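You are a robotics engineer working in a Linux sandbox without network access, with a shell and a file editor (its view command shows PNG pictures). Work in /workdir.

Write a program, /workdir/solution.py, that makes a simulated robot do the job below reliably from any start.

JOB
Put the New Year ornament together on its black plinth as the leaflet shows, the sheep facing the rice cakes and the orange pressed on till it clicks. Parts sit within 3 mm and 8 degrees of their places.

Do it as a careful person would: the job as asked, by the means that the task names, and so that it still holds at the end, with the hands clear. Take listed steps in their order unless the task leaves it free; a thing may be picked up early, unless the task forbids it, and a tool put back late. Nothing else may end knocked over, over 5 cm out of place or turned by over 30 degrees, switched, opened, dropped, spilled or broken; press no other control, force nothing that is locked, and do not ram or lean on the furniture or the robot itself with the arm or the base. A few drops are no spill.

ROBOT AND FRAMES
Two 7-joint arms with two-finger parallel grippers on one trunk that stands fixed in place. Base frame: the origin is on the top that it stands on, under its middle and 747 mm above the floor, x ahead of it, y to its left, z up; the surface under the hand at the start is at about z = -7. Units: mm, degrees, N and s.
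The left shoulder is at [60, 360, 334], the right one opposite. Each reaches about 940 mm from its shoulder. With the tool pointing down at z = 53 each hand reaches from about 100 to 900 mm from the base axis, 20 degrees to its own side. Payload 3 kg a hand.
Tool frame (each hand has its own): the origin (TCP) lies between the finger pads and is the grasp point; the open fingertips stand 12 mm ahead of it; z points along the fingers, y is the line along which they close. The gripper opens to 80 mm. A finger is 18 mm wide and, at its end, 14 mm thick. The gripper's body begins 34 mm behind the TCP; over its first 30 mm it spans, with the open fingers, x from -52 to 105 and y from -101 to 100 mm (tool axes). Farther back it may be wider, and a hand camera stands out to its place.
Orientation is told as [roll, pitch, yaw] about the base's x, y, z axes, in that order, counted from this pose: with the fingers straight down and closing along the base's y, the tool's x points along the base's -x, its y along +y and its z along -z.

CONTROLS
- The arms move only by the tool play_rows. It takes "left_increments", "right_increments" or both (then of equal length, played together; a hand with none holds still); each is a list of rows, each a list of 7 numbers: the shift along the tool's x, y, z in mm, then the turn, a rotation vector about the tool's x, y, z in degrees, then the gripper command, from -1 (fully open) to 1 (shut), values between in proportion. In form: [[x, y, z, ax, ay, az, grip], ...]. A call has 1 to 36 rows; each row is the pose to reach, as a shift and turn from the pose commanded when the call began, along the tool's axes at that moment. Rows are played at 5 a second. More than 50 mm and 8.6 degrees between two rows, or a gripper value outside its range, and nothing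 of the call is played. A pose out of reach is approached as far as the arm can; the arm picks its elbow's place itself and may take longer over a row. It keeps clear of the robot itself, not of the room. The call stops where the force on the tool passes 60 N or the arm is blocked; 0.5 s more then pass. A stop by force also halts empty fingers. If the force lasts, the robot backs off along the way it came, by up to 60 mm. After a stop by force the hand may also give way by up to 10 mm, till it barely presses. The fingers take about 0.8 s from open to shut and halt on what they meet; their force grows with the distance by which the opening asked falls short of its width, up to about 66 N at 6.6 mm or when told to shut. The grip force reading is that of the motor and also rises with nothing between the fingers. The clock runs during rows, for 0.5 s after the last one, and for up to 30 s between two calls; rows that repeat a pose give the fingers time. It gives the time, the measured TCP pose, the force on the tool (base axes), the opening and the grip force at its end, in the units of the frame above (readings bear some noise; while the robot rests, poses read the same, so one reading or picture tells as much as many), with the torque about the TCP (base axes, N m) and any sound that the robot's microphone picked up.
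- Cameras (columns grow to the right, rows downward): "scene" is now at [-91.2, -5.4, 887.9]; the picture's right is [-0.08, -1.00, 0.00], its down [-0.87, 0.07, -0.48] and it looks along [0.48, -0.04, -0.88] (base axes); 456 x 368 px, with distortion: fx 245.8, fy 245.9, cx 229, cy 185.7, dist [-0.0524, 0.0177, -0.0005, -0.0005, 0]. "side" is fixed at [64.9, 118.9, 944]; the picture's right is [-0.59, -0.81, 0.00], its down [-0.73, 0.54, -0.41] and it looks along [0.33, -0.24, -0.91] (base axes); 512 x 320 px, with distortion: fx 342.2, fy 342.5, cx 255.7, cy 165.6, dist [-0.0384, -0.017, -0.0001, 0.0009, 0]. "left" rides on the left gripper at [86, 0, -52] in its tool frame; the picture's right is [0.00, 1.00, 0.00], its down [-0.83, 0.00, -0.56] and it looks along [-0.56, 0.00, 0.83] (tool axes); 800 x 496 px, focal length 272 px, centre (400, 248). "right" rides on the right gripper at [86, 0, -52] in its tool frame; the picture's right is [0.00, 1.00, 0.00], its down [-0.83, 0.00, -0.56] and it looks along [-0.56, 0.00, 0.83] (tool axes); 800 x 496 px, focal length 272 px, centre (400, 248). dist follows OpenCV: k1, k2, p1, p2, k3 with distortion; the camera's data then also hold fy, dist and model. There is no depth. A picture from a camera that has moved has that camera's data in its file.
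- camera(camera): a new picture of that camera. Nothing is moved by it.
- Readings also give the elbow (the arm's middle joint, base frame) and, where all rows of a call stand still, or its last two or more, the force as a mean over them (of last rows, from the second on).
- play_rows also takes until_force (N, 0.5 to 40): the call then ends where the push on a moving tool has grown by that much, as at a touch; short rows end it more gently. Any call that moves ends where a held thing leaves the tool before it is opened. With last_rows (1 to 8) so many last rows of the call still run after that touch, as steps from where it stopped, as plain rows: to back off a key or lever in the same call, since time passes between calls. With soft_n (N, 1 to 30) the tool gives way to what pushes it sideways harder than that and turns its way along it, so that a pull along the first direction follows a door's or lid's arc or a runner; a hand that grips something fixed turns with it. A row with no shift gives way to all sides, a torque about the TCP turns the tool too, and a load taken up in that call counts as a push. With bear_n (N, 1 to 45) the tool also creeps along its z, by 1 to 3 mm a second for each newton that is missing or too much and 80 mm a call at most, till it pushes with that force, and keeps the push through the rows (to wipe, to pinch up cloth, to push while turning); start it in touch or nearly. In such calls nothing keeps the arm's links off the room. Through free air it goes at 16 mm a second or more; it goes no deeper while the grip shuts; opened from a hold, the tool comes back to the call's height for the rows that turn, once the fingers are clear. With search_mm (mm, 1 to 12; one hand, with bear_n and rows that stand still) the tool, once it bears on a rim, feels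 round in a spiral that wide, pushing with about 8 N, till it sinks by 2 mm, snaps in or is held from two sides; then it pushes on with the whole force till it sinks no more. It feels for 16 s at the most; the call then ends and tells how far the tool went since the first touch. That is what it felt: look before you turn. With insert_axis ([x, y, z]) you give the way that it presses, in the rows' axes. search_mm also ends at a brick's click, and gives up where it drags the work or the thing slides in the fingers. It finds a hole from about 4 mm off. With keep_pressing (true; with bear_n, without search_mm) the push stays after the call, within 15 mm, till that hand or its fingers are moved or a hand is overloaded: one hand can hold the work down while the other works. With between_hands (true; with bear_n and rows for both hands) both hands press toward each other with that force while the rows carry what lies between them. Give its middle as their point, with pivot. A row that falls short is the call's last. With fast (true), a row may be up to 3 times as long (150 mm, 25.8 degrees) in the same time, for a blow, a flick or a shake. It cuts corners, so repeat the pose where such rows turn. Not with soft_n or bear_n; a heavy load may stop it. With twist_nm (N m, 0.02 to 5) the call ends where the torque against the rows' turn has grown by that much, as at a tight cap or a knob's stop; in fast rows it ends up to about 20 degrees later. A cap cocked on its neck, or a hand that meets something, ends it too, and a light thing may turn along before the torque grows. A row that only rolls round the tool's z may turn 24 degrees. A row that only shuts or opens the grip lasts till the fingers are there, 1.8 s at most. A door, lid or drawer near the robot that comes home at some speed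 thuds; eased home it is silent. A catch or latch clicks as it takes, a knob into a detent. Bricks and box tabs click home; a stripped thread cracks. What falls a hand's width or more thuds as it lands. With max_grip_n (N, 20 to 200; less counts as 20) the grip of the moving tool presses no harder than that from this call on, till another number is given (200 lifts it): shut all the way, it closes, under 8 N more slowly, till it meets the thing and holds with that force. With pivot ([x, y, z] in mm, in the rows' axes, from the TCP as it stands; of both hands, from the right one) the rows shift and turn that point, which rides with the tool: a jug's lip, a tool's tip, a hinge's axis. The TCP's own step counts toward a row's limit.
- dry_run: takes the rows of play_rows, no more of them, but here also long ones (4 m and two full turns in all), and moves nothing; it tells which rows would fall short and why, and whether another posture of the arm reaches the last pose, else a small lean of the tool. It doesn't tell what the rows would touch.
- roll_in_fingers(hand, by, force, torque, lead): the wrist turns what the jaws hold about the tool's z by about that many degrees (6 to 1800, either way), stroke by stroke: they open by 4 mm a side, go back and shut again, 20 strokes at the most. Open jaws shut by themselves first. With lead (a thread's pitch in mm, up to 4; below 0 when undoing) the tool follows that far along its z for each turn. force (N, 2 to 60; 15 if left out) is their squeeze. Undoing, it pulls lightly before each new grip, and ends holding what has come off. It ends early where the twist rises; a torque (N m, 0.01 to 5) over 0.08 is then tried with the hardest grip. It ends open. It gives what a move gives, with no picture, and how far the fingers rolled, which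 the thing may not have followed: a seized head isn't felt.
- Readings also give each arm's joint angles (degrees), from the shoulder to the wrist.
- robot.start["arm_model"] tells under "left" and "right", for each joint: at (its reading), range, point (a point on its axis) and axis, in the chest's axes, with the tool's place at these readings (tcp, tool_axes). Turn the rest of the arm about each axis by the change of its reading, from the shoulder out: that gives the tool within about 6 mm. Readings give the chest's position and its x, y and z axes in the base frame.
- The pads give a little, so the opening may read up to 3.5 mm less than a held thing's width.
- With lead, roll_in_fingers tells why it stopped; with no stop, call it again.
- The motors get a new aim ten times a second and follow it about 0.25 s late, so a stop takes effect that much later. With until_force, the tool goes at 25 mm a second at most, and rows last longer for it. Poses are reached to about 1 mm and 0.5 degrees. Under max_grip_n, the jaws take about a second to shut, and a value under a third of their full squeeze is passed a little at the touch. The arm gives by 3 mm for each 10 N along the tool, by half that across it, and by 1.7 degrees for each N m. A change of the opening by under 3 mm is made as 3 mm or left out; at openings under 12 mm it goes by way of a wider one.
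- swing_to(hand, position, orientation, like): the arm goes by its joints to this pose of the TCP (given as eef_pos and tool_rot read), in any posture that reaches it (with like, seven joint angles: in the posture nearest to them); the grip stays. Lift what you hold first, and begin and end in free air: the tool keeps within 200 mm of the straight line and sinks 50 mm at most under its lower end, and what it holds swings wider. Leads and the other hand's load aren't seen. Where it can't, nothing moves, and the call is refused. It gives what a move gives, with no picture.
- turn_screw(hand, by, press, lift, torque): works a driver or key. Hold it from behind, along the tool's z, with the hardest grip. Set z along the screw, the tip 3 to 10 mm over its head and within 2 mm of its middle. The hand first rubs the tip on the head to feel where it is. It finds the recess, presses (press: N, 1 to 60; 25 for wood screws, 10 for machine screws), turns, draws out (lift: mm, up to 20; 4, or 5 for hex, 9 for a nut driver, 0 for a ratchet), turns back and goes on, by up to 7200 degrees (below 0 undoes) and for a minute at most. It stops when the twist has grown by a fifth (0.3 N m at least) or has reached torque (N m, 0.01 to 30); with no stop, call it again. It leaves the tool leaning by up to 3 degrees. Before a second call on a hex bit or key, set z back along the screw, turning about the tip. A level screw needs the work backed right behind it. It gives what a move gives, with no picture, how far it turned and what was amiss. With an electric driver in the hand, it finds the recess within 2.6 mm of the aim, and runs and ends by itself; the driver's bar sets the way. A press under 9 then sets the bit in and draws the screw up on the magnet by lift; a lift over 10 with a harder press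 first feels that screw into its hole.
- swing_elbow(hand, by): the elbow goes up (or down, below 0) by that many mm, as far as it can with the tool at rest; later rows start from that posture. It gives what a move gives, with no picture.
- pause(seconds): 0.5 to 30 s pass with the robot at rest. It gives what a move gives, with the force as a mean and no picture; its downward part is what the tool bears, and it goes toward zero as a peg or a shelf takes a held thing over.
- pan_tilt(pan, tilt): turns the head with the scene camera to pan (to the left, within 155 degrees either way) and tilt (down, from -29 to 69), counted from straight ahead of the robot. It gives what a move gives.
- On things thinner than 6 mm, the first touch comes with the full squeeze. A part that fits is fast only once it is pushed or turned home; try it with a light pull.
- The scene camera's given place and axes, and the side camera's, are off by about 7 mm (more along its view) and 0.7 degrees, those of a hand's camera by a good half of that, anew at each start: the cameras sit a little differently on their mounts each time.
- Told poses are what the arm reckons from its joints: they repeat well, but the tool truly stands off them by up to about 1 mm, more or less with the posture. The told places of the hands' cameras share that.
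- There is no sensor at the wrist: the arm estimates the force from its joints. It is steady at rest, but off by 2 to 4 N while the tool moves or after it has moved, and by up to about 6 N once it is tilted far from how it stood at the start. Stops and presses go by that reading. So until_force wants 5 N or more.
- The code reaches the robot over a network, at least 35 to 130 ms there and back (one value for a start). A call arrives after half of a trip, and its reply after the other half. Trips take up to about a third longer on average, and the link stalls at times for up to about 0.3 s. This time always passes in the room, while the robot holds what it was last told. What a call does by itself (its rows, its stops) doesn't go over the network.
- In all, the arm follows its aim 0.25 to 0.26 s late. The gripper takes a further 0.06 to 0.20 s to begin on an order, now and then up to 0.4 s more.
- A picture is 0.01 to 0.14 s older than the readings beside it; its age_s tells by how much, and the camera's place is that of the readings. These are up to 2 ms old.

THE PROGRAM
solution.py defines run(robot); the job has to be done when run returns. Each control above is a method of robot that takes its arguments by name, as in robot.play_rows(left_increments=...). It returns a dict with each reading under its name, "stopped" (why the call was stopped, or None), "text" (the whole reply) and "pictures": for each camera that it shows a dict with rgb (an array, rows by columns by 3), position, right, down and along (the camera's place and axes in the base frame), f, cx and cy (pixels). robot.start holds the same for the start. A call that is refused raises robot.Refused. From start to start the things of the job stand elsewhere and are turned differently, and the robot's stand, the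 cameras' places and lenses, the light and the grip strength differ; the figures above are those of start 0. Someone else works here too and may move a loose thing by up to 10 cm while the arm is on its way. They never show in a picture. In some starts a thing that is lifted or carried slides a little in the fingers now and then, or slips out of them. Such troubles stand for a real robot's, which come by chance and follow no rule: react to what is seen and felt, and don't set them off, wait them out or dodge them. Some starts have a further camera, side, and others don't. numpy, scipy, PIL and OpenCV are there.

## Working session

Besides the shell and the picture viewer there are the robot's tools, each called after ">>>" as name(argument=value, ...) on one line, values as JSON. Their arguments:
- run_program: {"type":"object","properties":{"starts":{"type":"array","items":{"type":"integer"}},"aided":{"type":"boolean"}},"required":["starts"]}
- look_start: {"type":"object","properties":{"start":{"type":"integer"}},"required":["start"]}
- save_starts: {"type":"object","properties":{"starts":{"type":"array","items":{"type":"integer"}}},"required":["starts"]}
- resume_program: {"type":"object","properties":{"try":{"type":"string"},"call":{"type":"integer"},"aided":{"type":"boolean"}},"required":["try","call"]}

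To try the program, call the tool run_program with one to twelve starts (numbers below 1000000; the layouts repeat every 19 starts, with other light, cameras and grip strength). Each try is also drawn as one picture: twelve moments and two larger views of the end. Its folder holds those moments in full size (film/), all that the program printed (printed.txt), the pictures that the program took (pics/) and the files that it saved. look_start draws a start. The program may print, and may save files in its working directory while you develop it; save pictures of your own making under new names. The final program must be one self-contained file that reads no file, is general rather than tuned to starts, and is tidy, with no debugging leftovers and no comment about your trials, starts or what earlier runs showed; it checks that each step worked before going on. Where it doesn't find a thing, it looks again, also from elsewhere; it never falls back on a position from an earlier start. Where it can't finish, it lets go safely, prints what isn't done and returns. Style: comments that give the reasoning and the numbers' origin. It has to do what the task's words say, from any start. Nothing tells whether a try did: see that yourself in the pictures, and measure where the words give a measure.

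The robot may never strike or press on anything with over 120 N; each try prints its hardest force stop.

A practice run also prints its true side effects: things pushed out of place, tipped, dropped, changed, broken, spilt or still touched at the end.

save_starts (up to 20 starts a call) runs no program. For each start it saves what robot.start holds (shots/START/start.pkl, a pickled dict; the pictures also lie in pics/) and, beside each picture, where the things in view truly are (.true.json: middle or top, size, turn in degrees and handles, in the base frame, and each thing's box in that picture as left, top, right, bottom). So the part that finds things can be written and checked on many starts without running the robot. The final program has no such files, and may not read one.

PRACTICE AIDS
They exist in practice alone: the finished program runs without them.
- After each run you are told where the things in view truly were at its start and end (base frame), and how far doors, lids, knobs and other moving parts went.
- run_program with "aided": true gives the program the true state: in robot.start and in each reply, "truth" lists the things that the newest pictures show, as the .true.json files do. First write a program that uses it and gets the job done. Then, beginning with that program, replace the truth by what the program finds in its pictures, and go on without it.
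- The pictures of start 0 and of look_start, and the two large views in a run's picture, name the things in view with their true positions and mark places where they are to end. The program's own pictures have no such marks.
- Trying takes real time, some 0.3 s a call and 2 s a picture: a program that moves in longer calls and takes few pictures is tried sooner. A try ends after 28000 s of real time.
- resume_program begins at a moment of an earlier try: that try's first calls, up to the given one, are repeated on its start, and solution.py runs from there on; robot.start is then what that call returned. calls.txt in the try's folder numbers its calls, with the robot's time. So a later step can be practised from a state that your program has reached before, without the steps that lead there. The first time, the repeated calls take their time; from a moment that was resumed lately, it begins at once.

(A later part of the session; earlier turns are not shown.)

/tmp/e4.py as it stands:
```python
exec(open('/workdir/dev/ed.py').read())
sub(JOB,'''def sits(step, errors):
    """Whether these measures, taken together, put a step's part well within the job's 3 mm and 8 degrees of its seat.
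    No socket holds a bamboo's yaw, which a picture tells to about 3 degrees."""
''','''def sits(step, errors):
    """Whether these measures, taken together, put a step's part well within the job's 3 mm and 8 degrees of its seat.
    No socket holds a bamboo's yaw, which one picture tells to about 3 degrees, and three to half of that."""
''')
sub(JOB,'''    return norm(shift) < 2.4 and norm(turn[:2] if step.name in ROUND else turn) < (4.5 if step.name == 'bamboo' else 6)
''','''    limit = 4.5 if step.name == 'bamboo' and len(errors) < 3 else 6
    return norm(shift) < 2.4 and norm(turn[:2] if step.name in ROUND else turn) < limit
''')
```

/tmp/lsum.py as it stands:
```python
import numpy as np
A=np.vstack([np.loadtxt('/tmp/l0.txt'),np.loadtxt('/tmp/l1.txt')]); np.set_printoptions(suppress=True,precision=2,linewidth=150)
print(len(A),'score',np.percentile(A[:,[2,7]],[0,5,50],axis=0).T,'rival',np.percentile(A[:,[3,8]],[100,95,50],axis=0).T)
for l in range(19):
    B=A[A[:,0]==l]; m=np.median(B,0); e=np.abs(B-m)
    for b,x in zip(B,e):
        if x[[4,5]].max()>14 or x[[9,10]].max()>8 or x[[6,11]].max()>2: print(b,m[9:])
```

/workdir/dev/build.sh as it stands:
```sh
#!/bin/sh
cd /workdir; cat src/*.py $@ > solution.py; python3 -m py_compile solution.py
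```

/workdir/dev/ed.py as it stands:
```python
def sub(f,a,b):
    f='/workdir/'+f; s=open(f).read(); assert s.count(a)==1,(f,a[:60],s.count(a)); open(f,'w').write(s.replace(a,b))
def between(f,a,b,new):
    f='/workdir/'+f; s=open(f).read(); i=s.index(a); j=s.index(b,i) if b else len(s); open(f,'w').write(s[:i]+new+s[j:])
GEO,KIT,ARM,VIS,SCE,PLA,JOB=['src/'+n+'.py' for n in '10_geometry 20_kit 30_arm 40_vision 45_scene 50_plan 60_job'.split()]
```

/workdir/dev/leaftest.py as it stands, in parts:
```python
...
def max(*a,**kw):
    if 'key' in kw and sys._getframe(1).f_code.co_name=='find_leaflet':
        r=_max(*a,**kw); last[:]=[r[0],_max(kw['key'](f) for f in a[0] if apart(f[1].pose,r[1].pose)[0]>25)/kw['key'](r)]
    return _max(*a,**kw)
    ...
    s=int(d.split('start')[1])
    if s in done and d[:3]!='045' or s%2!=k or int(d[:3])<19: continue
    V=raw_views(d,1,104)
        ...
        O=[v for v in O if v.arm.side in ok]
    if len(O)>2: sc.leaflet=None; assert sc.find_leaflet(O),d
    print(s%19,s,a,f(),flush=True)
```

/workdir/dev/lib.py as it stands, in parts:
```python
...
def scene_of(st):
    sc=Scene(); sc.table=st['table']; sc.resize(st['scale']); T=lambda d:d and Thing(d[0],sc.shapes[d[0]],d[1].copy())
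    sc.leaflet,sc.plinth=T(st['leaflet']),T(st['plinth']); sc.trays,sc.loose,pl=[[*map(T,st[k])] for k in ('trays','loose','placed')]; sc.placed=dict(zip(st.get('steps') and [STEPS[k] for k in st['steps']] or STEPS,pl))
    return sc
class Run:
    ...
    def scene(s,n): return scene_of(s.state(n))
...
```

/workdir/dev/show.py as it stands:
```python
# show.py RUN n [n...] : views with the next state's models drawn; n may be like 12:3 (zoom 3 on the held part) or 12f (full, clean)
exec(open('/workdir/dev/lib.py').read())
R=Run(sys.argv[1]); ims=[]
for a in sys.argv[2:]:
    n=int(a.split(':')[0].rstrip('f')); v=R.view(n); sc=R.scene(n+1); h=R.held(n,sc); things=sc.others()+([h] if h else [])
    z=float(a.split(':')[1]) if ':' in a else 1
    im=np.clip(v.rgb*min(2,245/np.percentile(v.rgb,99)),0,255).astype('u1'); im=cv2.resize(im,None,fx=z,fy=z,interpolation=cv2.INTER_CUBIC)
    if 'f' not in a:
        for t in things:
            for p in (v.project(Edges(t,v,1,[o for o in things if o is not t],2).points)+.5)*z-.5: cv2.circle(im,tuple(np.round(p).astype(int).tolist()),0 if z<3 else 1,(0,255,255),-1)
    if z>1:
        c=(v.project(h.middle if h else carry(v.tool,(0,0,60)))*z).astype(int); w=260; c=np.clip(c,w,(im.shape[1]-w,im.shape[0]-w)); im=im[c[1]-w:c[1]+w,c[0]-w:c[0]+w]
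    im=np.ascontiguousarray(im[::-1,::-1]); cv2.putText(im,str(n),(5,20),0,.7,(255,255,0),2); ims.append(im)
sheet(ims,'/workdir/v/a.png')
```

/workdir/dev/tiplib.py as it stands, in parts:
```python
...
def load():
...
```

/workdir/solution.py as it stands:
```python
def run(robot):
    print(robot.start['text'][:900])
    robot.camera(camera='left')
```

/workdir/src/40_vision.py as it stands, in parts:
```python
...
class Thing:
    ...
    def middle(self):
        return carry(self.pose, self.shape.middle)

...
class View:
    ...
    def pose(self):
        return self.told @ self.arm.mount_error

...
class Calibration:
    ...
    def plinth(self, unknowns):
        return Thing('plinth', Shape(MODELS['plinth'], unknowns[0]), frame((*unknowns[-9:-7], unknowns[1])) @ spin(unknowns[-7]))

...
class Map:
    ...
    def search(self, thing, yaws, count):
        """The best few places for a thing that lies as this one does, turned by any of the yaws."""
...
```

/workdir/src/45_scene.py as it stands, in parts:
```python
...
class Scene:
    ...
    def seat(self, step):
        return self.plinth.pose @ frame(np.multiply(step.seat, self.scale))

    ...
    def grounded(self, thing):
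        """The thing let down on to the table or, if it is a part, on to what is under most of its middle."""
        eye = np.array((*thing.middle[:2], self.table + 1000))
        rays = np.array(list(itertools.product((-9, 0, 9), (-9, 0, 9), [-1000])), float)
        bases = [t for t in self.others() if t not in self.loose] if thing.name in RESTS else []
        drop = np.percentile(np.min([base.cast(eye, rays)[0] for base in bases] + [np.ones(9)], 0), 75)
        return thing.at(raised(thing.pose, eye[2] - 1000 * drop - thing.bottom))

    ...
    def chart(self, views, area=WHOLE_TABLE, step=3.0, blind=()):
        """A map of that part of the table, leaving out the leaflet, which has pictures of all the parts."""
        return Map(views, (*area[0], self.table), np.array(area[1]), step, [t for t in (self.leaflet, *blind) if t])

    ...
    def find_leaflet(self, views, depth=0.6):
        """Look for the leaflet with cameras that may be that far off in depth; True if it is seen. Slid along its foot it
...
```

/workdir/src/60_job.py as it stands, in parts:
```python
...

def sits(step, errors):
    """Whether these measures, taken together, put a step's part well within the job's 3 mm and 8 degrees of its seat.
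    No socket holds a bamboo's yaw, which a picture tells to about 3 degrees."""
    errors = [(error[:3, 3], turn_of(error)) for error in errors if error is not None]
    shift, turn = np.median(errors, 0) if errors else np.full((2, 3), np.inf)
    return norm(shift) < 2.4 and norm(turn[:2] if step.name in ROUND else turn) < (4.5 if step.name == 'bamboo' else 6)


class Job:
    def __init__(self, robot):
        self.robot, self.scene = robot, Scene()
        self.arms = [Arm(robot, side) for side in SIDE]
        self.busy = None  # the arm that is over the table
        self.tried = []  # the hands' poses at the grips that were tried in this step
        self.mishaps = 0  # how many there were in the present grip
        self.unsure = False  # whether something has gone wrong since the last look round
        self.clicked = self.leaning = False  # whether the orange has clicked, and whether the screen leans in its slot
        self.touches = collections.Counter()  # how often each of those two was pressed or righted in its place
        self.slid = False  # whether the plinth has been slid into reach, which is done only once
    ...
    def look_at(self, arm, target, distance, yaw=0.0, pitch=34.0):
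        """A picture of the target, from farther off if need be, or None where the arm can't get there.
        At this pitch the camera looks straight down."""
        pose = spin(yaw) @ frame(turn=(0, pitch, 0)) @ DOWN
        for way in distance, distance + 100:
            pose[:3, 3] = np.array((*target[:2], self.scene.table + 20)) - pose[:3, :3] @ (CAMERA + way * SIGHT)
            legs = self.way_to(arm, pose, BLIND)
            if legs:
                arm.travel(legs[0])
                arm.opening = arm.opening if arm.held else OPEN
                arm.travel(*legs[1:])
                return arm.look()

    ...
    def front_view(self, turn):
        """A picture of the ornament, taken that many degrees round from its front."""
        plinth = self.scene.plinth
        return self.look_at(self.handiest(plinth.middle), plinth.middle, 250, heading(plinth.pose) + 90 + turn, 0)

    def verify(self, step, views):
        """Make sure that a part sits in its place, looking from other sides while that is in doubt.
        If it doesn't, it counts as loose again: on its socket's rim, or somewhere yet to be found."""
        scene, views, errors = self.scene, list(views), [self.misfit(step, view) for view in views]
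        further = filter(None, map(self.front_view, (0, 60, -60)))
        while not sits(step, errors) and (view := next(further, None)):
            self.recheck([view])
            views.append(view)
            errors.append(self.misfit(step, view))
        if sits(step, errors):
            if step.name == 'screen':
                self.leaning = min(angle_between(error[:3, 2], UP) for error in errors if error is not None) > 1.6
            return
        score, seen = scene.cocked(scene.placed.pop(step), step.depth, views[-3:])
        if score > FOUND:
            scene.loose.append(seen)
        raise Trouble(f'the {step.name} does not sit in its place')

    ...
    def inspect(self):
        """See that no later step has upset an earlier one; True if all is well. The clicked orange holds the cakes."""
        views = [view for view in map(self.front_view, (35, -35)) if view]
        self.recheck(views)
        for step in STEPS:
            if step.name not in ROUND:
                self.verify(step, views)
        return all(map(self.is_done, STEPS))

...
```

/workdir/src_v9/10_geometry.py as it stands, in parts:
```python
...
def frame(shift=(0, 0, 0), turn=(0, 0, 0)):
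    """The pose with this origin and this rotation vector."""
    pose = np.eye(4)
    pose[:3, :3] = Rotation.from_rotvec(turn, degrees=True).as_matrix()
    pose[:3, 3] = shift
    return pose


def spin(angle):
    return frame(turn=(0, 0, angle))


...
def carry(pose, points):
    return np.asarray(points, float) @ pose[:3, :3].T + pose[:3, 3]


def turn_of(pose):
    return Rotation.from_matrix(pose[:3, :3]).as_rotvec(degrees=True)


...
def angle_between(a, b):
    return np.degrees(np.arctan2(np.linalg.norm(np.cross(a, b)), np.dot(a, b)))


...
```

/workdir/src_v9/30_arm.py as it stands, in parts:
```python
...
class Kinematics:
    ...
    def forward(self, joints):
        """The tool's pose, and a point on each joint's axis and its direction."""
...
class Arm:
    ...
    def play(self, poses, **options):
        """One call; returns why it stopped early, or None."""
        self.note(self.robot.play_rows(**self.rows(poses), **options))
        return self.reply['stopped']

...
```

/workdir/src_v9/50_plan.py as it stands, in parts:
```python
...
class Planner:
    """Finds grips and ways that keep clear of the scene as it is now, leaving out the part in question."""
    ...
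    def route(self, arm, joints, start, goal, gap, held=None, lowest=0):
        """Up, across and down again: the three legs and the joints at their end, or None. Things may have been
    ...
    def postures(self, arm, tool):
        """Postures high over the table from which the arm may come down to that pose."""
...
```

```bash
cd /workdir && export OMP_NUM_THREADS=1 OPENBLAS_NUM_THREADS=1 && cat > /tmp/e5.py <<'E'
exec(open('/workdir/dev/ed.py').read())
between(SCE,"        guesses = chart.search(self.new('leaflet')","        score, leaflet = max(","""        places = [self.grounded(t) for t in chart.search(self.new('leaflet'), np.arange(-150, -30, 2), 4) + [self.leaflet] if t]
        guesses = [t.at(t.pose @ frame((x, 0, 0), (0, 0, yaw)))  # its printed frame may be taken for its edge
                   for t in places for x in (-8, 0, 8) for yaw in (-2, 0, 2)]
        fits = [fit(guess, views, (12, 12, depth, 0.3, 0.3, 3), 9) for guess in guesses]
""")
E
python3 /tmp/e5.py; python3 /tmp/e4.py; python3 - <<'E'
s=open('/workdir/dev/leaftest.py').read()
s=s.replace("assert sc.find_leaflet(O),d","t0=time.time(); assert sc.find_leaflet(O),d; print(round(time.time()-t0),end=' ',file=sys.stderr)").replace("int(d[:3])<19: continue","int(d[:3])<21: continue")
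open('/workdir/dev/leaftest.py','w').write(s)
E
(python3 dev/leaftest.py 0 > /tmp/l0.txt 2>/tmp/l0.err &); python3 dev/leaftest.py 1 > /tmp/l1.txt 2>/tmp/l1.err; while pgrep -f leaftest.p[y] >/dev/null; do sleep 3; done; cat /tmp/l?.err; python3 /tmp/lsum.py
```

```text
Still running in the background as job /tmp/bash_jobs.1000/3783c707d35f (pid 17220).
```

```bash
cd /workdir; cat /tmp/bash_jobs.1000/3783c707d35f/stdout /tmp/bash_jobs.1000/3783c707d35f/stderr | cut -c1-250; diff -r src_v9 src
```

```text
045_start120 left no calibration [14, 18, 22, 27, 33, 38]
3 3 3 3 3 3 3 3 3 3 3 3 3 3 3 3 3 3 3 3 3 3 3 3 3 3 3 4 3 3 3 3 3 3 3 3 3 3 3 3 3 3 3 3 3 3 3 3 3 3 3 3 3 045_start115 left no calibration [14, 17, 21, 28, 34, 39]
045_start113 left no calibration [14, 17, 21, 26, 32, 37]
3 3 3 3 3 044_start105 left no calibration [14, 18, 22, 27, 33, 42]
3 3 3 3 3 3 3 3 4 2 4 3 4 3 3 4 3 3 3 3 3 3 3 3 3 3 3 3 3 3 3 3 3 3 3 2 3 99 score [[0.69 0.73 0.9 ]
 [0.45 0.66 0.8 ]] rival [[0.81 0.69 0.52]
 [0.8  0.73 0.59]]
diff -r src_v9/40_vision.py src/40_vision.py
53c53,54
<         self.rgb = picture['rgb'].astype(np.float32)
---
>         # Up to 55 rows at the bottom show the hand's white body, depending on the mount; only a held part needs them.
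>         self.rgb = picture['rgb'][:None if arm.held else -60].astype(np.float32)
73c74
<         return (np.abs(pixels - self.centre) < self.centre - margin).all(-1)
---
>         return ((margin < pixels) & (pixels < np.subtract(self.rgb.shape[1::-1], 1 + margin))).all(-1)
diff -r src_v9/45_scene.py src/45_scene.py
154a155,167
>     def find_leaflet(self, views, depth=0.6):
>         """Look for the leaflet with cameras that may be that far off in depth; True if it is seen. Slid along its foot it
>         still fits in part, so what counts is not the share of its outline that is borne out but the length."""
>         chart = Map(views, (450, 0, self.table), np.array((350, 450)), 6)
>         places = [self.grounded(t) for t in chart.search(self.new('leaflet'), np.arange(-150, -30, 2), 4) + [self.leaflet] if t]
>         guesses = [t.at(t.pose @ frame((x, 0, 0), (0, 0, yaw)))  # its printed frame may be taken for its edge
>                    for t in places for x in (-8, 0, 8) for yaw in (-2, 0, 2)]
>         fits = [fit(guess, views, (12, 12, depth, 0.3, 0.3, 3), 9) for guess in guesses]
>         score, leaflet = max(fits, key=lambda found: np.prod(support(found[1], views)))
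>         if score > FOUND:
>             self.leaflet = self.grounded(leaflet)
>         return score > FOUND
> 
diff -r src_v9/60_job.py src/60_job.py
17c17
<     No socket holds a bamboo's yaw, which a picture tells to about 3 degrees."""
---
>     No socket holds a bamboo's yaw, which one picture tells to about 3 degrees, and three to half of that."""
20c20,21
<     return norm(shift) < 2.4 and norm(turn[:2] if step.name in ROUND else turn) < (4.5 if step.name == 'bamboo' else 6)
---
>     limit = 4.5 if step.name == 'bamboo' and len(errors) < 3 else 6
>     return norm(shift) < 2.4 and norm(turn[:2] if step.name in ROUND else turn) < limit
119,120c120,123
<             scene.leaflet = scene.leaflet or scene.find('leaflet', scene.chart(views, ((450, 0), (350, 450)), 6), (-150, -30))[1]
<             scene.plinth = scene.find('plinth', scene.chart(views, ((340, 0), (240, 340)), 4))[1]
---
>             if not (scene.leaflet or scene.find_leaflet(views, 10)):
>                 continue
>             scene.plinth = scene.find('plinth', scene.chart(views, ((310, 0), (270, 340)), 4))[1]
>             target = max(scene.plinth.middle[0], 200 + 20 * attempt), scene.plinth.middle[1]  # nearer, the head's pole is in the way
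122c125
<                 views.append(self.look_at(arm, scene.plinth.middle, distance, turn + (10 * attempt - 45) * SIDE[arm.side], pitch))
---
>                 views.append(self.look_at(arm, target, distance, turn + (10 * attempt - 45) * SIDE[arm.side], pitch))
128c131
<         raise Trouble('the plinth was not found')
---
>         raise Trouble(f'the {"plinth" if scene.leaflet else "leaflet"} was not found')
140,141c143,144
<         scene.leaflet = scene.settle(scene.grounded(scene.leaflet), overview, [])[1]
<         scene.find_missing(overview)
---
>         if scene.find_leaflet(overview):
>             scene.find_missing(overview)
148a152
>         self.scene.find_leaflet(views)
```

```bash
cd /workdir && export OMP_NUM_THREADS=1 OPENBLAS_NUM_THREADS=1 && cat > /tmp/e6.py <<'E'
exec(open('/workdir/dev/ed.py').read())
between(JOB,"def sits(step, errors):","\n\nclass Job",'''def sits(step, errors, yaw=4.5):
    """Whether these measures, taken together, put a step's part well within the job's 3 mm and 8 degrees of its seat.
    No socket holds a bamboo's yaw, which a picture tells to about 3 degrees; so that has its own limit."""
    errors = [(error[:3, 3], turn_of(error)) for error in errors if error is not None]
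    shift, turn = np.median(errors, 0) if errors else np.full((2, 3), np.inf)
    return norm(shift) < 2.4 and norm(turn[:2] if step.name in ROUND else turn) < (yaw if step.name == 'bamboo' else 6)
''')
sub(JOB,"def verify(self, step, views):","def verify(self, step, views, **limits):")
sub(JOB,"while not sits(step, errors) and","while not sits(step, errors, **limits) and")
sub(JOB,"        if sits(step, errors):\n","        if sits(step, errors, **limits):\n")
sub(JOB,"                self.verify(step, views)\n","                self.verify(step, views, yaw=6.5)  # several pictures tell it more closely than one\n")
sub(JOB,"""            target = max(scene.plinth.middle[0], 200 + 20 * attempt), scene.plinth.middle[1]  # nearer, the head's pole is in the way
""","")
sub(JOB,"self.look_at(arm, target, distance, turn + (10","self.look_at(arm, scene.plinth.middle, distance, turn + (10")
sub(JOB,'''        """A picture of the target, from farther off if need be, or None where the arm can't get there.
        At this pitch the camera looks straight down."""
''','''        """A picture of the target, or None where the arm can't get there. If need be it is taken from farther off or, where
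        the robot itself is in the way, aimed past the target; the lens is wide. At this pitch the camera looks straight down."""
''')
sub(JOB,'''        for way in distance, distance + 100:
            pose[:3, 3] = np.array((*target[:2], self.scene.table + 20)) - pose[:3, :3] @ (CAMERA + way * SIGHT)
''','''        for x, way in itertools.product([target[0], *np.arange(target[0] + 60, 330, 60)], (distance, distance + 100)):
            pose[:3, 3] = np.array((x, target[1], self.scene.table + 20)) - pose[:3, :3] @ (CAMERA + way * SIGHT)
''')
E
python3 /tmp/e6.py; sed -n 1,40p dev/mc.py | cut -c1-220
```

```text
# mc.py mode seed n : planner Monte-Carlo. mode part: the step's part is moved; mode plinth: the plinth is moved first
exec(open('/workdir/dev/lib.py').read())
import os
st=pickle.load(open('/workdir/shots/0/start.pkl','rb')); arms=[Arm(NS(start=st),s) for s in SIDE]
F='/workdir/dev/layouts.pkl'
if not os.path.exists(F):
    L={}
    for d in sorted(glob.glob('/workdir/runs/01[2346]_*')):
        R=Run(d.split('/')[-1]); n=[k for k,r in enumerate(R.recs) if r['held']][0]; s=R.state(n-3)
        if len(s['loose'])==8: L[int(d.split('start')[1])%19]=s
    pickle.dump(L,open(F,'wb'))
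L=pickle.load(open(F,'rb'))
def free(sc,t,others):
    pts=carry(t.pose,t.shape.cloud[::3]); pts=pts[pts[:,2]>t.bottom+1.5]
    if TRUNK.distance(pts).min()<5 or pts[:,0].min()<90: return False
    for o in others+[Thing('easel',sc.shapes['easel'],sc.leaflet.pose)]:
        if o.shape.distance(carry(inv(o.pose),pts)).min()<1: return False
    return True
def shove(sc,t,rng):
    for _ in range(50):
        c=t.at(frame(carry(spin(rng.uniform(0,360)),(rng.uniform(45,100),0,0)))@t.pose)
        if free(sc,c,sc.others(t)) and abs(sc.grounded(c).bottom-c.bottom)<2.5: t.pose=c.pose; return True
def solve(sc,step):
    log=''
    for attempt in range(4):
        c=[t for t in sc.loose if t.name==step.name]
        for part in c:
            if next(Planner(sc,part).picks(arms,part,sc.goals(step),step.depth*sc.scale),None):
                sc.loose.remove(part); return log
        pk=None
        for part in c:
            for o,goals in Planner(sc,part).detours(arms,part,step):
                pk=goals and next(Planner(sc,o).picks(arms,o,goals,17,askew=True),None)
                if pk: break
            if pk: break
        if not pk:
            d=next(Planner(sc,c[0]).drags(arms,c[0],step),None)
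            if not d: break
            c[0].pose=sc.grounded(c[0].at(d[2]@c[0].pose)).pose; log+='<drag %s lean %.0f>'%(d[2][:2,3].round(),angle_between(d[1][:3,2],-UP))
            if os.environ.get('QUICK'): sc.loose.remove(c[0]); return log
```

```bash
cd /workdir && export OMP_NUM_THREADS=1 OPENBLAS_NUM_THREADS=1 && cat > dev/viewreach.py <<'E'
exec(open('/workdir/dev/lib.py').read())
st=pickle.load(open('/workdir/shots/0/start.pkl','rb')); L=pickle.load(open('/workdir/dev/layouts.pkl','rb'))
J=Job(NS(start=st)); 
def way_to(arm,goal,lowest=0):
    p=J.planner
    for j in p.postures(arm,goal):
        if p.route(arm,j,arm.model.forward(j)[0],goal,OPEN,None,lowest): arm.goal=goal.copy(); return [[],[],[]]
J.way_to=way_to
for a in J.arms:
    def look(a=a):
        eye=carry(a.goal,CAMERA); return 1+int(angle_between(J.scene.plinth.pose[:3,3]+20*UP-eye,a.goal[:3,:3]@SIGHT)/5)
    a.look=look
for x,y,h in [(125,0,-90),(135,41,115),(135,-41,-115),(125,120,-90),(125,-120,90),(160,0,-60),(170,0,0),(170,100,180),(190,-170,-90),(190,170,-120)]:
    sc=J.scene=scene_of(L[1]); sc.trays,sc.loose=[],[]; sc.plinth.pose=frame((x,y,sc.table))@spin(h); J.planner=Planner(sc); out=[]
    for attempt in 0,1,2:
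        for arm in J.arms:
            out.append(''.join(str(J.look_at(arm,sc.plinth.middle,d,t+(10*attempt-45)*SIDE[arm.side],p) or '-') for t,p,d in ((0, 34, 270), (-85, 0, 230), (0, 0, 230), (85, 0, 230))))
    for s in STEPS: sc.placed[s]=sc.new(s.name).at(sc.seat(s))
    J.planner=Planner(sc)
    print((x,y,h),*out,'front',''.join(str(J.front_view(t) or '-') for t in (35,-35,0,60,-60)),flush=True)
E
timeout 560 python3 dev/viewreach.py
```

```text
(125, 0, -90) 1137 1731 11310 11031 113- 1-31 front 3663-
(135, 41, 115) 1373 1711 1374 11031 157- 1-31 front 11111
(135, -41, -115) 1117 1373 11310 1473 113- 1-75 front 33361
(125, 120, -90) 14-5 1731 17-5 11031 17-7 1-71 front 6663-
(125, -120, 90) 1137 15-4 11310 15-7 117- 17-7 front 11111
(160, 0, -60) 1113 1311 1117 1711 111- 1-11 front 13113
(170, 0, 0) 1113 1311 1117 1711 111- 1-11 front 11111
(170, 100, 180) 12-3 1331 15-4 1731 15-4 1-31 front -1131
(190, -170, -90) 1113 15-4 1114 13-4 111- 13-4 front 333-1
(190, 170, -120) 14-5 1311 14-3 1411 14-3 1-11 front 3-131
```

```bash
cd /workdir && cat > /tmp/e7.py <<'E'
exec(open('/workdir/dev/ed.py').read())
sub(JOB,'''        for x, way in itertools.product([target[0], *np.arange(target[0] + 60, 330, 60)], (distance, distance + 100)):
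            pose[:3, 3] = np.array((x, target[1], self.scene.table + 20)) - pose[:3, :3] @ (CAMERA + way * SIGHT)
''','''        for past, way in itertools.product((0, 60, 120) if target[0] < 260 else [0], (distance, distance + 100)):
            pose[:3, 3] = np.array((target[0] + past, target[1], self.scene.table + 20)) - pose[:3, :3] @ (CAMERA + way * SIGHT)
''')
E
python3 /tmp/e7.py; dev/build.sh dev/trace.py; awk 'length>140' src/*.py; grep camera runs/045_start115/calls.txt | head -7
```

```text
11 23.0 s camera
14 25.7 s camera
17 34.5 s camera
23 41.5 s camera
28 48.1 s camera
32 81.6 s camera
35 84.2 s camera
```

>>> resume_program(try="045_start115", call=32, aided=true)

```text
start 115: the program ran to its end; ended at 851 s after 522 calls; force stops 0; side effects: none; picture: runs/048_start115/film.png
truly, at the start (base frame, mm): ornament plinth middle [216.0, 79.0, 49.0], turned 108.0 degrees; large rice cake middle [253.0, 262.0, 15.0], turned -80.0 degrees; small rice cake middle [308.0, -136.0, 13.0], turned -84.0 degrees; gold screen middle [428.0, -187.0, 60.0], turned -84.0 degrees; bamboo decoration middle [292.0, 416.0, 37.0], turned 134.0 degrees; bamboo decoration middle [483.0, -221.0, 37.0], turned -57.0 degrees; greeting sign middle [345.0, 278.0, 35.0], turned -80.0 degrees; clay sheep middle [374.0, -139.0, 23.0], turned 100.0 degrees; wooden orange middle [321.0, 192.0, 9.0], turned 13.0 degrees; ornament leaflet middle [553.0, 99.0, 130.0], turned -82.0 degrees; blue t-shirt middle [368.0, 582.0, 9.0], its own corners (two of the hem, then the upper outer ends) [[482.0, 627.0, 9.0], [494.0, 561.0, 6.0], [409.0, 516.0, 7.0], [386.0, 659.0, 9.0]], the middle of its top edge [490.0, 606.0, 5.0], 27% lying open; yuzu soap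 middle [563.0, 622.0, 9.0], turned -80.0 degrees; rice cake board middle [289.0, 309.0, 9.0], turned -80.0 degrees; gold screen board middle [362.0, -174.0, 9.0], turned -84.0 degrees
truly, at the end (base frame, mm): ornament plinth middle [139.0, 39.0, 49.0], turned 115.0 degrees; large rice cake middle [253.0, 262.0, 15.0], turned -80.0 degrees; small rice cake middle [306.0, -135.0, 13.0], turned -84.0 degrees; gold screen middle [425.0, -188.0, 60.0], turned 96.0 degrees; bamboo decoration middle [292.0, 416.0, 37.0], turned 134.0 degrees; bamboo decoration middle [483.0, -221.0, 37.0], turned -57.0 degrees; greeting sign middle [345.0, 278.0, 35.0], turned -80.0 degrees; clay sheep middle [372.0, -139.0, 23.0], turned 99.0 degrees; wooden orange middle [321.0, 192.0, 9.0], turned 13.0 degrees
Not done: the screen could not be put in its place; the screen is not in its place; the bamboo is not in its place; the bamboo is not in its place; the large cake is not in its place; the small cake is not in its place; the orange is not in its place; the sign is not in its place; the sheep is not in its place; the orange was not heard to click
```

```bash
cd /workdir; grep -v "fit \|play \|look_at\|way_to\|= find\|feel\|recheck\|settle" runs/048_start115/trace.txt | cut -c1-210 | head -90
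```

```text
   0    0  > survey
   5    0    > calibrate left <<run_path>.Calibration object at 0x7f8d9cd25a90>
  32   36    < calibrate -> None [-1.76 -0.34  7.57  0.07 -0.39  0.14]
  42   36    > calibrate right <<run_path>.Calibration object at 0x7f8d9cd25a90>
  75   49    < calibrate -> None [-0.36 -4.94  0.46  0.08 -0.2  -0.17]
  86   75  < survey -> None scale 0.987 table -2.2 plinth[135.2  40.3  -2.2   0.    0.  115.3] screen tray[ 361.9 -174.9   -1.8    0.1   -0.2  -83.6] sign tray[289.4 308.3  -1.7  -0.1  -0.3 -79.8] screen[ 428.1
  86   75  > do screen
  86   76    = fetch screen[ 428.1 -187.2    4.2    0.1   -0.2  -83.6] ((0, [ 87.   17.5  17.5 -64.7   0.    0.    0. ])) -> False 
  86   76    > slide_plinth [ 41.3 -15.    0. ]
  99   78      = watch_plinth view19 small cake -> 0.71 plinth[134.9  40.3  -2.5   0.    0.  115.2]
 107   78      = watch_plinth view20 small cake -> 0.68 plinth[139.1  38.4  -2.3   0.    0.  114.5]
 107   79    = fetch screen[ 428.1 -187.2    4.2    0.1   -0.2  -83.6] ((0, [ 90.6  16.3  17.5 -65.5   0.    0.    0. ])) -> False 
 107   79    = fetch screen[ 428.1 -187.2    4.2    0.1   -0.2  -83.6] () -> False 
 107   79    = fetch screen[ 428.1 -187.2    4.2    0.1   -0.2  -83.6] () -> False 
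 116   80    > take screen[ 428.1 -187.2    4.2    0.1   -0.2  -83.6] Pick(right [ 25. -30.   0. 137.   0.  73. 109.] grip[ 0.   0.  86.9  0.   0.  -0.   0. ] w6.0)
 127   80      = watch_held right view24 -> 0.68 [-0.68 -0.11 86.97  0.08  0.07 -0.31  0.  ]
 127   80    = fetch screen[ 428.1 -187.2    4.2    0.1   -0.2  -83.6] ((0, [ 427.8 -187.4    4.4 -109.    19.8  178.7   -0. ])) -> True 
 127   80    > put_down right [ 90.6  16.3  17.5 -65.5   0.    0.    0. ] ((0, [ 427.8 -187.4    4.4 -109.    19.8  178.7   -0. ]))
 132   80      = watch_held right view25 -> 0.74 [-0.87 -0.02 87.21 -0.06 -0.04  0.14  0.  ]
 133   80      = bring right ((0, [ 427.8 -187.4    4.4 -109.    19.8  178.7   -0. ])) -> [ 427.8 -187.4    4.4 -109.    19.8  178.7   -0. ] 
 134   81      = watch_held right view26 -> 0.75 [-0.77  0.24 87.09 -0.12 -0.05  0.08  0.  ]
 135   81      > lower right [ 427.6 -186.9    5.2 -152.    83.8  158.8   -0. ] 17.77
 139   81      < lower -> True 
 142   82    = fetch screen[ 427.2 -188.9    5.     0.     0.5   96.1] ((0, [ 90.6  16.3  17.5 -65.5   0.    0.    0. ])) -> False 
 142   82    = fetch screen[ 427.2 -188.9    5.     0.     0.5   96.1] () -> False 
 142   82    = fetch screen[ 427.2 -188.9    5.     0.     0.5   96.1] () -> False 
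 146   82    > take screen[ 427.2 -188.9    5.     0.     0.5   96.1] Pick(right [ 49. -30. -30. 137.   0.  73. -71.] grip[ 0.   0.  86.9  0.   0.  -0.   0. ] w6.0)
 157   83      = watch_held right view31 -> 0.70 [-0.69  0.01 86.62  0.04  0.08  0.26 -0.  ]
 157   83    = fetch screen[ 427.2 -188.9    5.     0.     0.5   96.1] ((0, [ 427.6 -186.9    5.2   28.    83.8  158.8   -0. ])) -> True 
 157   83    > put_down right [ 90.6  16.3  17.5 -65.5   0.    0.    0. ] ((0, [ 427.6 -186.9    5.2   28.    83.8  158.8   -0. ]))
 162   83      = watch_held right view32 -> 0.67 [-0.68 -0.21 86.52 -0.   -0.06  0.3   0.  ]
 163   83      = bring right ((0, [ 427.6 -186.9    5.2   28.    83.8  158.8   -0. ])) -> [ 427.6 -186.9    5.2   28.    83.8  158.8   -0. ] 
 164   84      = watch_held right view33 -> 0.58 [-0.78 -0.03 86.43  0.02 -0.01  0.18  0.  ]
 165   84      > lower right [ 427.  -187.4    5.    58.4   39.5  175.2   -0. ] 17.77
 169   85      < lower -> True 
 172   85    = fetch screen[ 426.9 -186.6    5.    -0.3    0.1  -83.7] ((0, [ 90.6  16.3  17.5 -65.5   0.    0.    0. ])) -> False 
 172   86    = fetch screen[ 426.9 -186.6    5.    -0.3    0.1  -83.7] () -> False 
 172   86    = fetch screen[ 426.9 -186.6    5.    -0.3    0.1  -83.7] () -> False 
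 179   86    > take screen[ 426.9 -186.6    5.    -0.3    0.1  -83.7] Pick(left [ 56. -30.   0. 137.   0.  73. -28.] grip[ 0.   0.  86.9  0.   0.  -0.   0. ] w6.0)
 190   86      = watch_held left view38 -> 0.74 [-0.73 -0.05 86.93 -0.11 -0.01  0.15  0.  ]
 190   86    = fetch screen[ 426.9 -186.6    5.    -0.3    0.1  -83.7] ((0, [ 427.  -187.4    5.  -121.6   39.5  175.2   -0. ])) -> True 
 190   86    > put_down left [ 90.6  16.3  17.5 -65.5   0.    0.    0. ] ((0, [ 427.  -187.4    5.  -121.6   39.5  175.2   -0. ]))
 195   87      = watch_held left view39 -> 0.74 [-0.82 -0.   86.91 -0.12 -0.1   0.46  0.  ]
 196   87      = bring left ((0, [ 427.  -187.4    5.  -121.6   39.5  175.2   -0. ])) -> [ 427.  -187.4    5.  -121.6   39.5  175.2   -0. ] 
 197   87      = watch_held left view40 -> 0.71 [-0.56  0.01 86.96 -0.07  0.02  0.05 -0.  ]
 198   88      > lower left [ 426.8 -187.2    5.6 -147.5   77.6  161.8   -0. ] 17.77
 200   88      < lower -> True 
 203   88    = fetch screen[ 427.1 -187.8    5.5   -0.3    0.1   96.3] ((0, [ 90.6  16.3  17.5 -65.5   0.    0.    0. ])) -> False 
 203   89    = fetch screen[ 427.1 -187.8    5.5   -0.3    0.1   96.3] () -> False 
 203   89    = fetch screen[ 427.1 -187.8    5.5   -0.3    0.1   96.3] () -> False 
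 207   89    > take screen[ 427.1 -187.8    5.5   -0.3    0.1   96.3] Pick(left [  32.  -30.   30.  137.    0.   73. -199.] grip[ 0.   0.  86.9  0.   0.  -0.   0. ] w6.0)
 218   90      = watch_held left view45 -> 0.61 [ 0.   -0.04 87.31 -0.    0.14  0.06 -0.  ]
 218   90    = fetch screen[ 428.2 -188.9    5.3   -0.4    0.1   96.3] ((0, [ 426.8 -187.2    5.6   32.5   77.6  161.8   -0. ])) -> True 
 218   90    > put_down left [ 90.6  16.3  17.5 -65.5   0.    0.    0. ] ((0, [ 426.8 -187.2    5.6   32.5   77.6  161.8   -0. ]))
 223   90      = watch_held left view46 -> 0.73 [-0.   -0.02 88.58 -0.13  0.06  0.1  -0.  ]
 224   90      = bring left ((0, [ 426.8 -187.2    5.6   32.5   77.6  161.8   -0. ])) -> [ 426.8 -187.2    5.6   32.5   77.6  161.8   -0. ] 
 225   90      = watch_held left view47 -> 0.79 [ 0.07  0.05 88.34 -0.14  0.09  0.11 -0.  ]
 226   91      > lower left [ 426.4 -187.     6.    75.4   13.   178.8   -0. ] 17.77
 230   91      < lower -> True 
 233   91    = fetch screen[ 426.9 -184.7    5.9    1.6   -1.6  -84. ] ((0, [ 90.6  16.3  17.5 -65.5   0.    0.    0. ])) -> False 
 233   92    = fetch screen[ 426.9 -184.7    5.9    1.6   -1.6  -84. ] () -> False 
 233   92    = fetch screen[ 426.9 -184.7    5.9    1.6   -1.6  -84. ] () -> False 
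 240   92    > take screen[ 426.9 -184.7    5.9    1.6   -1.6  -84. ] Pick(right [ 26. -30.   0. 137.   0.  73. 109.] grip[ 0.   0.  86.9  0.   0.  -0.   0. ] w6.0)
 251   93      = watch_held right view52 -> 0.48 [-0.16 -0.05 87.14  0.06  0.01  0.3  -0.  ]
 251   93    = fetch screen[ 426.9 -184.7    5.9    1.6   -1.6  -84. ] ((0, [ 426.4 -187.     6.  -104.6   13.   178.8   -0. ])) -> True 
 251   93    > put_down right [ 90.6  16.3  17.5 -65.5   0.    0.    0. ] ((0, [ 426.4 -187.     6.  -104.6   13.   178.8   -0. ]))
 256   94      = watch_held right view53 -> 0.74 [-0.93 -0.37 89.76 -0.03 -0.03  0.82  0.  ]
 257   94      = bring right ((0, [ 426.4 -187.     6.  -104.6   13.   178.8   -0. ])) -> [ 426.4 -187.     6.  -104.6   13.   178.8   -0. ] 
 258   94      = watch_held right view54 -> 0.73 [-1.27 -0.04 89.6  -0.07 -0.1   0.74  0.  ]
 259   94      > lower right [ 426.  -187.4    6.4 -125.1   45.1  173.4   -0. ] 17.77
 262   94      < lower -> True 
 265   95    = fetch screen[ 426.  -189.4    6.3   -0.2    0.2   95.7] ((0, [ 90.6  16.3  17.5 -65.5   0.    0.    0. ])) -> False 
 265   96    = fetch screen[ 426.  -189.4    6.3   -0.2    0.2   95.7] () -> False 
 265   96    = fetch screen[ 426.  -189.4    6.3   -0.2    0.2   95.7] () -> False 
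 269   96    > take screen[ 426.  -189.4    6.3   -0.2    0.2   95.7] Pick(right [ 49. -30. -30. 137.   0.  73. -71.] grip[ 0.   0.  86.9  0.   0.  -0.   0. ] w6.0)
 280   97      = watch_held right view59 -> 0.69 [ 0.17 -0.2  86.58 -0.29 -0.07  0.37  0.  ]
 280   97    = fetch screen[ 426.  -189.4    6.3   -0.2    0.2   95.7] ((0, [ 426.  -187.4    6.4   54.9   45.1  173.4   -0. ])) -> True 
 280   97    > put_down right [ 90.6  16.3  17.5 -65.5   0.    0.    0. ] ((0, [ 426.  -187.4    6.4   54.9   45.1  173.4   -0. ]))
 285   97      = watch_held right view60 -> 0.72 [ 0.38  0.09 88.9  -0.1  -0.03  0.09  0.  ]
 286   97      = bring right ((0, [ 426.  -187.4    6.4   54.9   45.1  173.4   -0. ])) -> [ 426.  -187.4    6.4   54.9   45.1  173.4   -0. ] 
 287   97      = watch_held right view61 -> 0.80 [ 0.06  0.03 88.91 -0.03  0.02  0.56 -0.  ]
 288   98      > lower right [ 425.6 -187.9    6.4   73.5   16.5  178.4   -0. ] 17.77
 292   98      < lower -> True 
 295   99    = fetch screen[ 424.8 -187.     6.3   -0.3   -0.   -83.9] ((0, [ 90.6  16.3  17.5 -65.5   0.    0.    0. ])) -> False 
 295   99    = fetch screen[ 424.8 -187.     6.3   -0.3   -0.   -83.9] () -> False 
 295   99    = fetch screen[ 424.8 -187.     6.3   -0.3   -0.   -83.9] () -> False 
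 302  100    > take screen[ 424.8 -187.     6.3   -0.3   -0.   -83.9] Pick(left [ 56. -30.   0. 137.   0.  73. -28.] grip[ 0.   0.  86.9  0.   0.  -0.   0. ] w6.0)
 313  101      = watch_held left view66 -> 0.55 [-0.07  0.06 86.73 -0.21  0.03  0.48 -0.  ]
 313  101    = fetch screen[ 424.8 -187.     6.3   -0.3   -0.   -83.9] ((0, [ 425.6 -187.9    6.4 -106.5   16.5  178.4   -0. ])) -> True 
 313  101    > put_down left [ 90.6  16.3  17.5 -65.5   0.    0.    0. ] ((0, [ 425.6 -187.9    6.4 -106.5   16.5  178.4   -0. ]))
```

```bash
cd /workdir; awk '$1>=86 && $1<=107' runs/048_start115/trace.txt | cut -c1-260; for f in $(grep -l slide_plinth runs/03[6-9]*/trace.txt runs/04[0-6]*/trace.txt); do echo $f; grep "until_force': 15" $f | cut -c1-220; done
```

```text
  86   50    = look_at right (400, -380) -> view17 
  86   55    = find tray map -> (0.66, tray[ 362.  -174.7   -3.1    0.1   -0.2   96.3]) 
  86   62    = find tray map -> (0.75, tray[289.4 308.2  -3.8  -0.5   0.4 100.2]) 
  86   67    = find bamboo map -> (0.61, bamboo[ 483.8 -221.9   -2.    -0.    -0.1  -56.9]) 
  86   69    = find bamboo map -> (0.62, bamboo[292.3 415.6  -2.7   0.3   0.  135.5]) 
  86   71    = find large cake map -> (0.86, large cake[252.7 261.1   3.1  -0.3   0.   -0.3]) 
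  86   72    = find small cake map -> (0.85, small cake[ 307.9 -136.3    3.3   -0.1    0.1    2.5]) 
  86   74    = find orange map -> (0.70, orange[321.4 191.4  -2.1   0.1  -0.1  -7.2]) 
  86   75    = find sheep map -> (0.53, sheep[ 373.8 -135.8    3.2   -0.3    0.2  100.1]) 
  86   75  < survey -> None scale 0.987 table -2.2 plinth[135.2  40.3  -2.2   0.    0.  115.3] screen tray[ 361.9 -174.9   -1.8    0.1   -0.2  -83.6] sign tray[289.4 308.3  -1.7  -0.1  -0.3 -79.8] screen[ 428.1 -187.2    4.2    0.1   -0.2  -83.6] bamboo[ 483.8
  86   75  > do screen
  86   76    = fetch screen[ 428.1 -187.2    4.2    0.1   -0.2  -83.6] ((0, [ 87.   17.5  17.5 -64.7   0.    0.    0. ])) -> False 
  86   76    > slide_plinth [ 41.3 -15.    0. ]
  86   76      = way_to right [145.9  45.4 137.8 145.3   0.   -0.    0. ] -> None 
  86   76      = way_to right [145.9  45.4 137.8 160.3   0.   -0.    0. ] -> None 
  86   76      = way_to right [145.9  45.4 137.8 175.3   0.   -0.    0. ] -> None 
  86   77      = way_to right [ 145.9   45.4  137.8 -169.7    0.    -0.     0. ] -> None 
  86   77      = way_to right [ 145.9   45.4  137.8 -154.7    0.    -0.     0. ] -> None 
  86   77      = way_to right [ 145.9   45.4  137.8 -139.7    0.    -0.     0. ] -> None 
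  86   77      = way_to right [ 145.9   45.4  137.8 -124.7    0.    -0.     0. ] -> None 
  86   77      = way_to right [ 145.9   45.4  137.8 -109.7    0.    -0.     0. ] -> None 
  86   77      = way_to right [145.9  45.4 137.8 -34.7   0.   -0.    0. ] -> None 
  86   77      = way_to right [145.9  45.4 137.8 -19.7   0.   -0.    0. ] -> None 
  86   77      = way_to right [145.9  45.4 137.8  55.3   0.   -0.    0. ] -> None 
  86   77      = way_to right [145.9  45.4 137.8  70.3   0.   -0.    0. ] -> None 
  86   78      = way_to right [145.9  45.4 137.8 -79.7   0.   -0.    0. ] -> None 
  86   78      = way_to right [145.9  45.4 137.8 100.3   0.   -0.    0. ] -> None 
  86   78      = way_to right [145.9  45.4 137.8  40.3   0.   -0.    0. ] -> None 
  95   78      = way_to left [145.9  45.4 137.8 145.3   0.   -0.    0. ] -> ((), [7], ([145.9  45.4 137.8 145.3   0.   -0.    0. ])) 
  97   78      = recheck (view18) -> () 
  99   78      = watch_plinth view19 small cake -> 0.71 plinth[134.9  40.3  -2.5   0.    0.  115.2]
 100   78      play l 2 [ 0.  -0.   0.   0.  -0.   0.  -0.4] {} | pos [145.5, 45.2, 138.3] F [-0.3, -0.9, 0.9] gap 55.0 0.0 |  
 101   78      play l 17 [ 0.2  0.1 50.7 -0.3  0.2 -0.1 -0.4] {'until_force': 8.0} | pos [145.5, 44.9, 87.5] F [-0.5, 0.0, 0.7] gap 55.0 0.1 |  
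 101   78      = feel [145.6  45.4  87.6 145.2   0.   -0.    0. ] -> 0.50 
 102   78      play l 2 [ 0.  0. -0.  0. -0.  0.  1.] {'max_grip_n': 20} | pos [145.6, 45.1, 87.3] F [-0.3, -0.5, 1.1] gap 7.8 39.9 |  
 103   78      play l 2 [-0.  0.  0.  0. -0.  0.  1.] {'max_grip_n': 200} | pos [145.6, 45.1, 87.3] F [-0.4, -0.6, 0.9] gap 7.8 39.9 |  
 104   78      play l 23 [ 42.5 -11.3   0.1  -0.   -0.   -0.    1. ] {'until_force': 15} | pos [149.9, 43.1, 87.1] F [2.2, -0.5, -0.4] gap 7.8 39.8 | the force on the tool changed by as much as w 
 104   78      = feel [186.9  30.1  87.3 145.1  -0.1  -0.1   0. ] 15 -> 39.28 
 105   78      play l 2 [-0.   0.   0.  -0.  -0.  -0.   0.5] {} | pos [149.6, 43.0, 87.2] F [-0.3, -0.3, -0.2] gap 18.9 0.1 |  
 107   78      = watch_plinth view20 small cake -> 0.68 plinth[139.1  38.4  -2.3   0.    0.  114.5]
 107   79    = fetch screen[ 428.1 -187.2    4.2    0.1   -0.2  -83.6] ((0, [ 90.6  16.3  17.5 -65.5   0.    0.    0. ])) -> False 
 107   79    = fetch screen[ 428.1 -187.2    4.2    0.1   -0.2  -83.6] () -> False 
 107   79    = fetch screen[ 428.1 -187.2    4.2    0.1   -0.2  -83.6] () -> False 
runs/036_start0/trace.txt
  97   65      play l 22 [ 2. 44.  0.  0.  0.  0.  1.] {'until_force': 15} | pos [346.0, -65.6, 79.1] F [3.5, -3.0, -0.2] gap 7.4 55.4 |  
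 392  118      play l 22 [-41.9  13.5   0.2   0.    0.   -0.    1. ] {'until_force': 15} | pos [353.0, -109.6, 79.0] F [0.9, 6.3, 2.1] gap 40.3 62.9 |  
runs/036_start1/trace.txt
  88   88      play r 22 [43.1 -9.  -0.4 -0.   0.  -0.   1. ] {'until_force': 15} | pos [249.2, 46.3, 87.8] F [-3.8, 2.7, 0.2] gap 7.8 30.3 |  
 431  180      play r 23 [32.9 29.2  0.2  0.  -0.   0.   1. ] {'until_force': 15} | pos [216.6, 73.9, 88.4] F [2.7, -2.0, -0.7] gap 42.1 35.9 |  
runs/036_start12/trace.txt
  94   67      play r 23 [-2. 44. -0. -0.  0. -0.  1.] {'until_force': 15} | pos [283.9, -26.0, 82.4] F [-6.5, 1.1, 0.1] gap 7.8 66.7 |  
 475  214      play l 23 [-43.1   9.    0.1  -0.   -0.   -0.    1. ] {'until_force': 15} | pos [251.5, 0.2, 82.9] F [4.6, -3.9, 0.1] gap 41.5 62.7 |  
runs/036_start16/trace.txt
  91  101      play r 23 [43.9 -2.4 -0.1  0.   0.  -0.   1. ] {'until_force': 15} | pos [246.9, 88.2, 78.6] F [2.7, 0.7, 2.6] gap 7.4 51.3 |  
runs/042_start77/trace.txt
 103  151      play r 23 [ 13.6 -41.8   0.    0.    0.   -0.    1. ] {'until_force': 15} | pos [215.7, 22.3, 87.3] F [-2.6, -1.4, -0.2] gap 7.9 32.7 |  
```

```bash
cd /workdir; head -3 runs/048_start115/calls.txt; sed -n 98,106p runs/048_start115/calls.txt;  sed -n 130,138p runs/048_start115/calls.txt; cat > /tmp/probe.py <<'E'


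def run(robot):
    a = Arm(robot, 'left'); a.opening = 0; print(a.joints, a.model.limits.T.tolist(), a.gap, a.pose[:3,3])
    s = a.pose
    for k in range(1, 16):
        a.play([frame(np.array((41.3, -15, 0)) * k / 15) @ s] * 3)
        print(a.pose[:3, 3], a.reply['left_force'], a.reply['left_wrist_torque'], a.joints[[1,3,5]], a.reply['stopped'])
        if norm(a.reply['left_force']) > 25: break
    robot.camera(camera='left'); robot.camera(camera='scene')
E
dev/build.sh /tmp/probe.py; python3 dev/show.py 048_start115 19 20
```

```text
1 1.2 s play_rows
2 2.2 s play_rows
3 4.3 s swing_to
98 204.2 s play_rows
99 204.9 s play_rows
100 205.0 s camera
101 205.1 s dry_run
102 207.2 s play_rows
103 209.8 s swing_to
104 209.9 s dry_run
105 211.6 s play_rows
106 212.4 s play_rows
130 279.4 s play_rows
131 279.4 s camera
132 280.8 s play_rows
133 284.8 s play_rows
134 288.3 s play_rows
135 289.3 s play_rows
136 290.8 s play_rows
137 291.9 s play_rows
138 293.5 s play_rows
```

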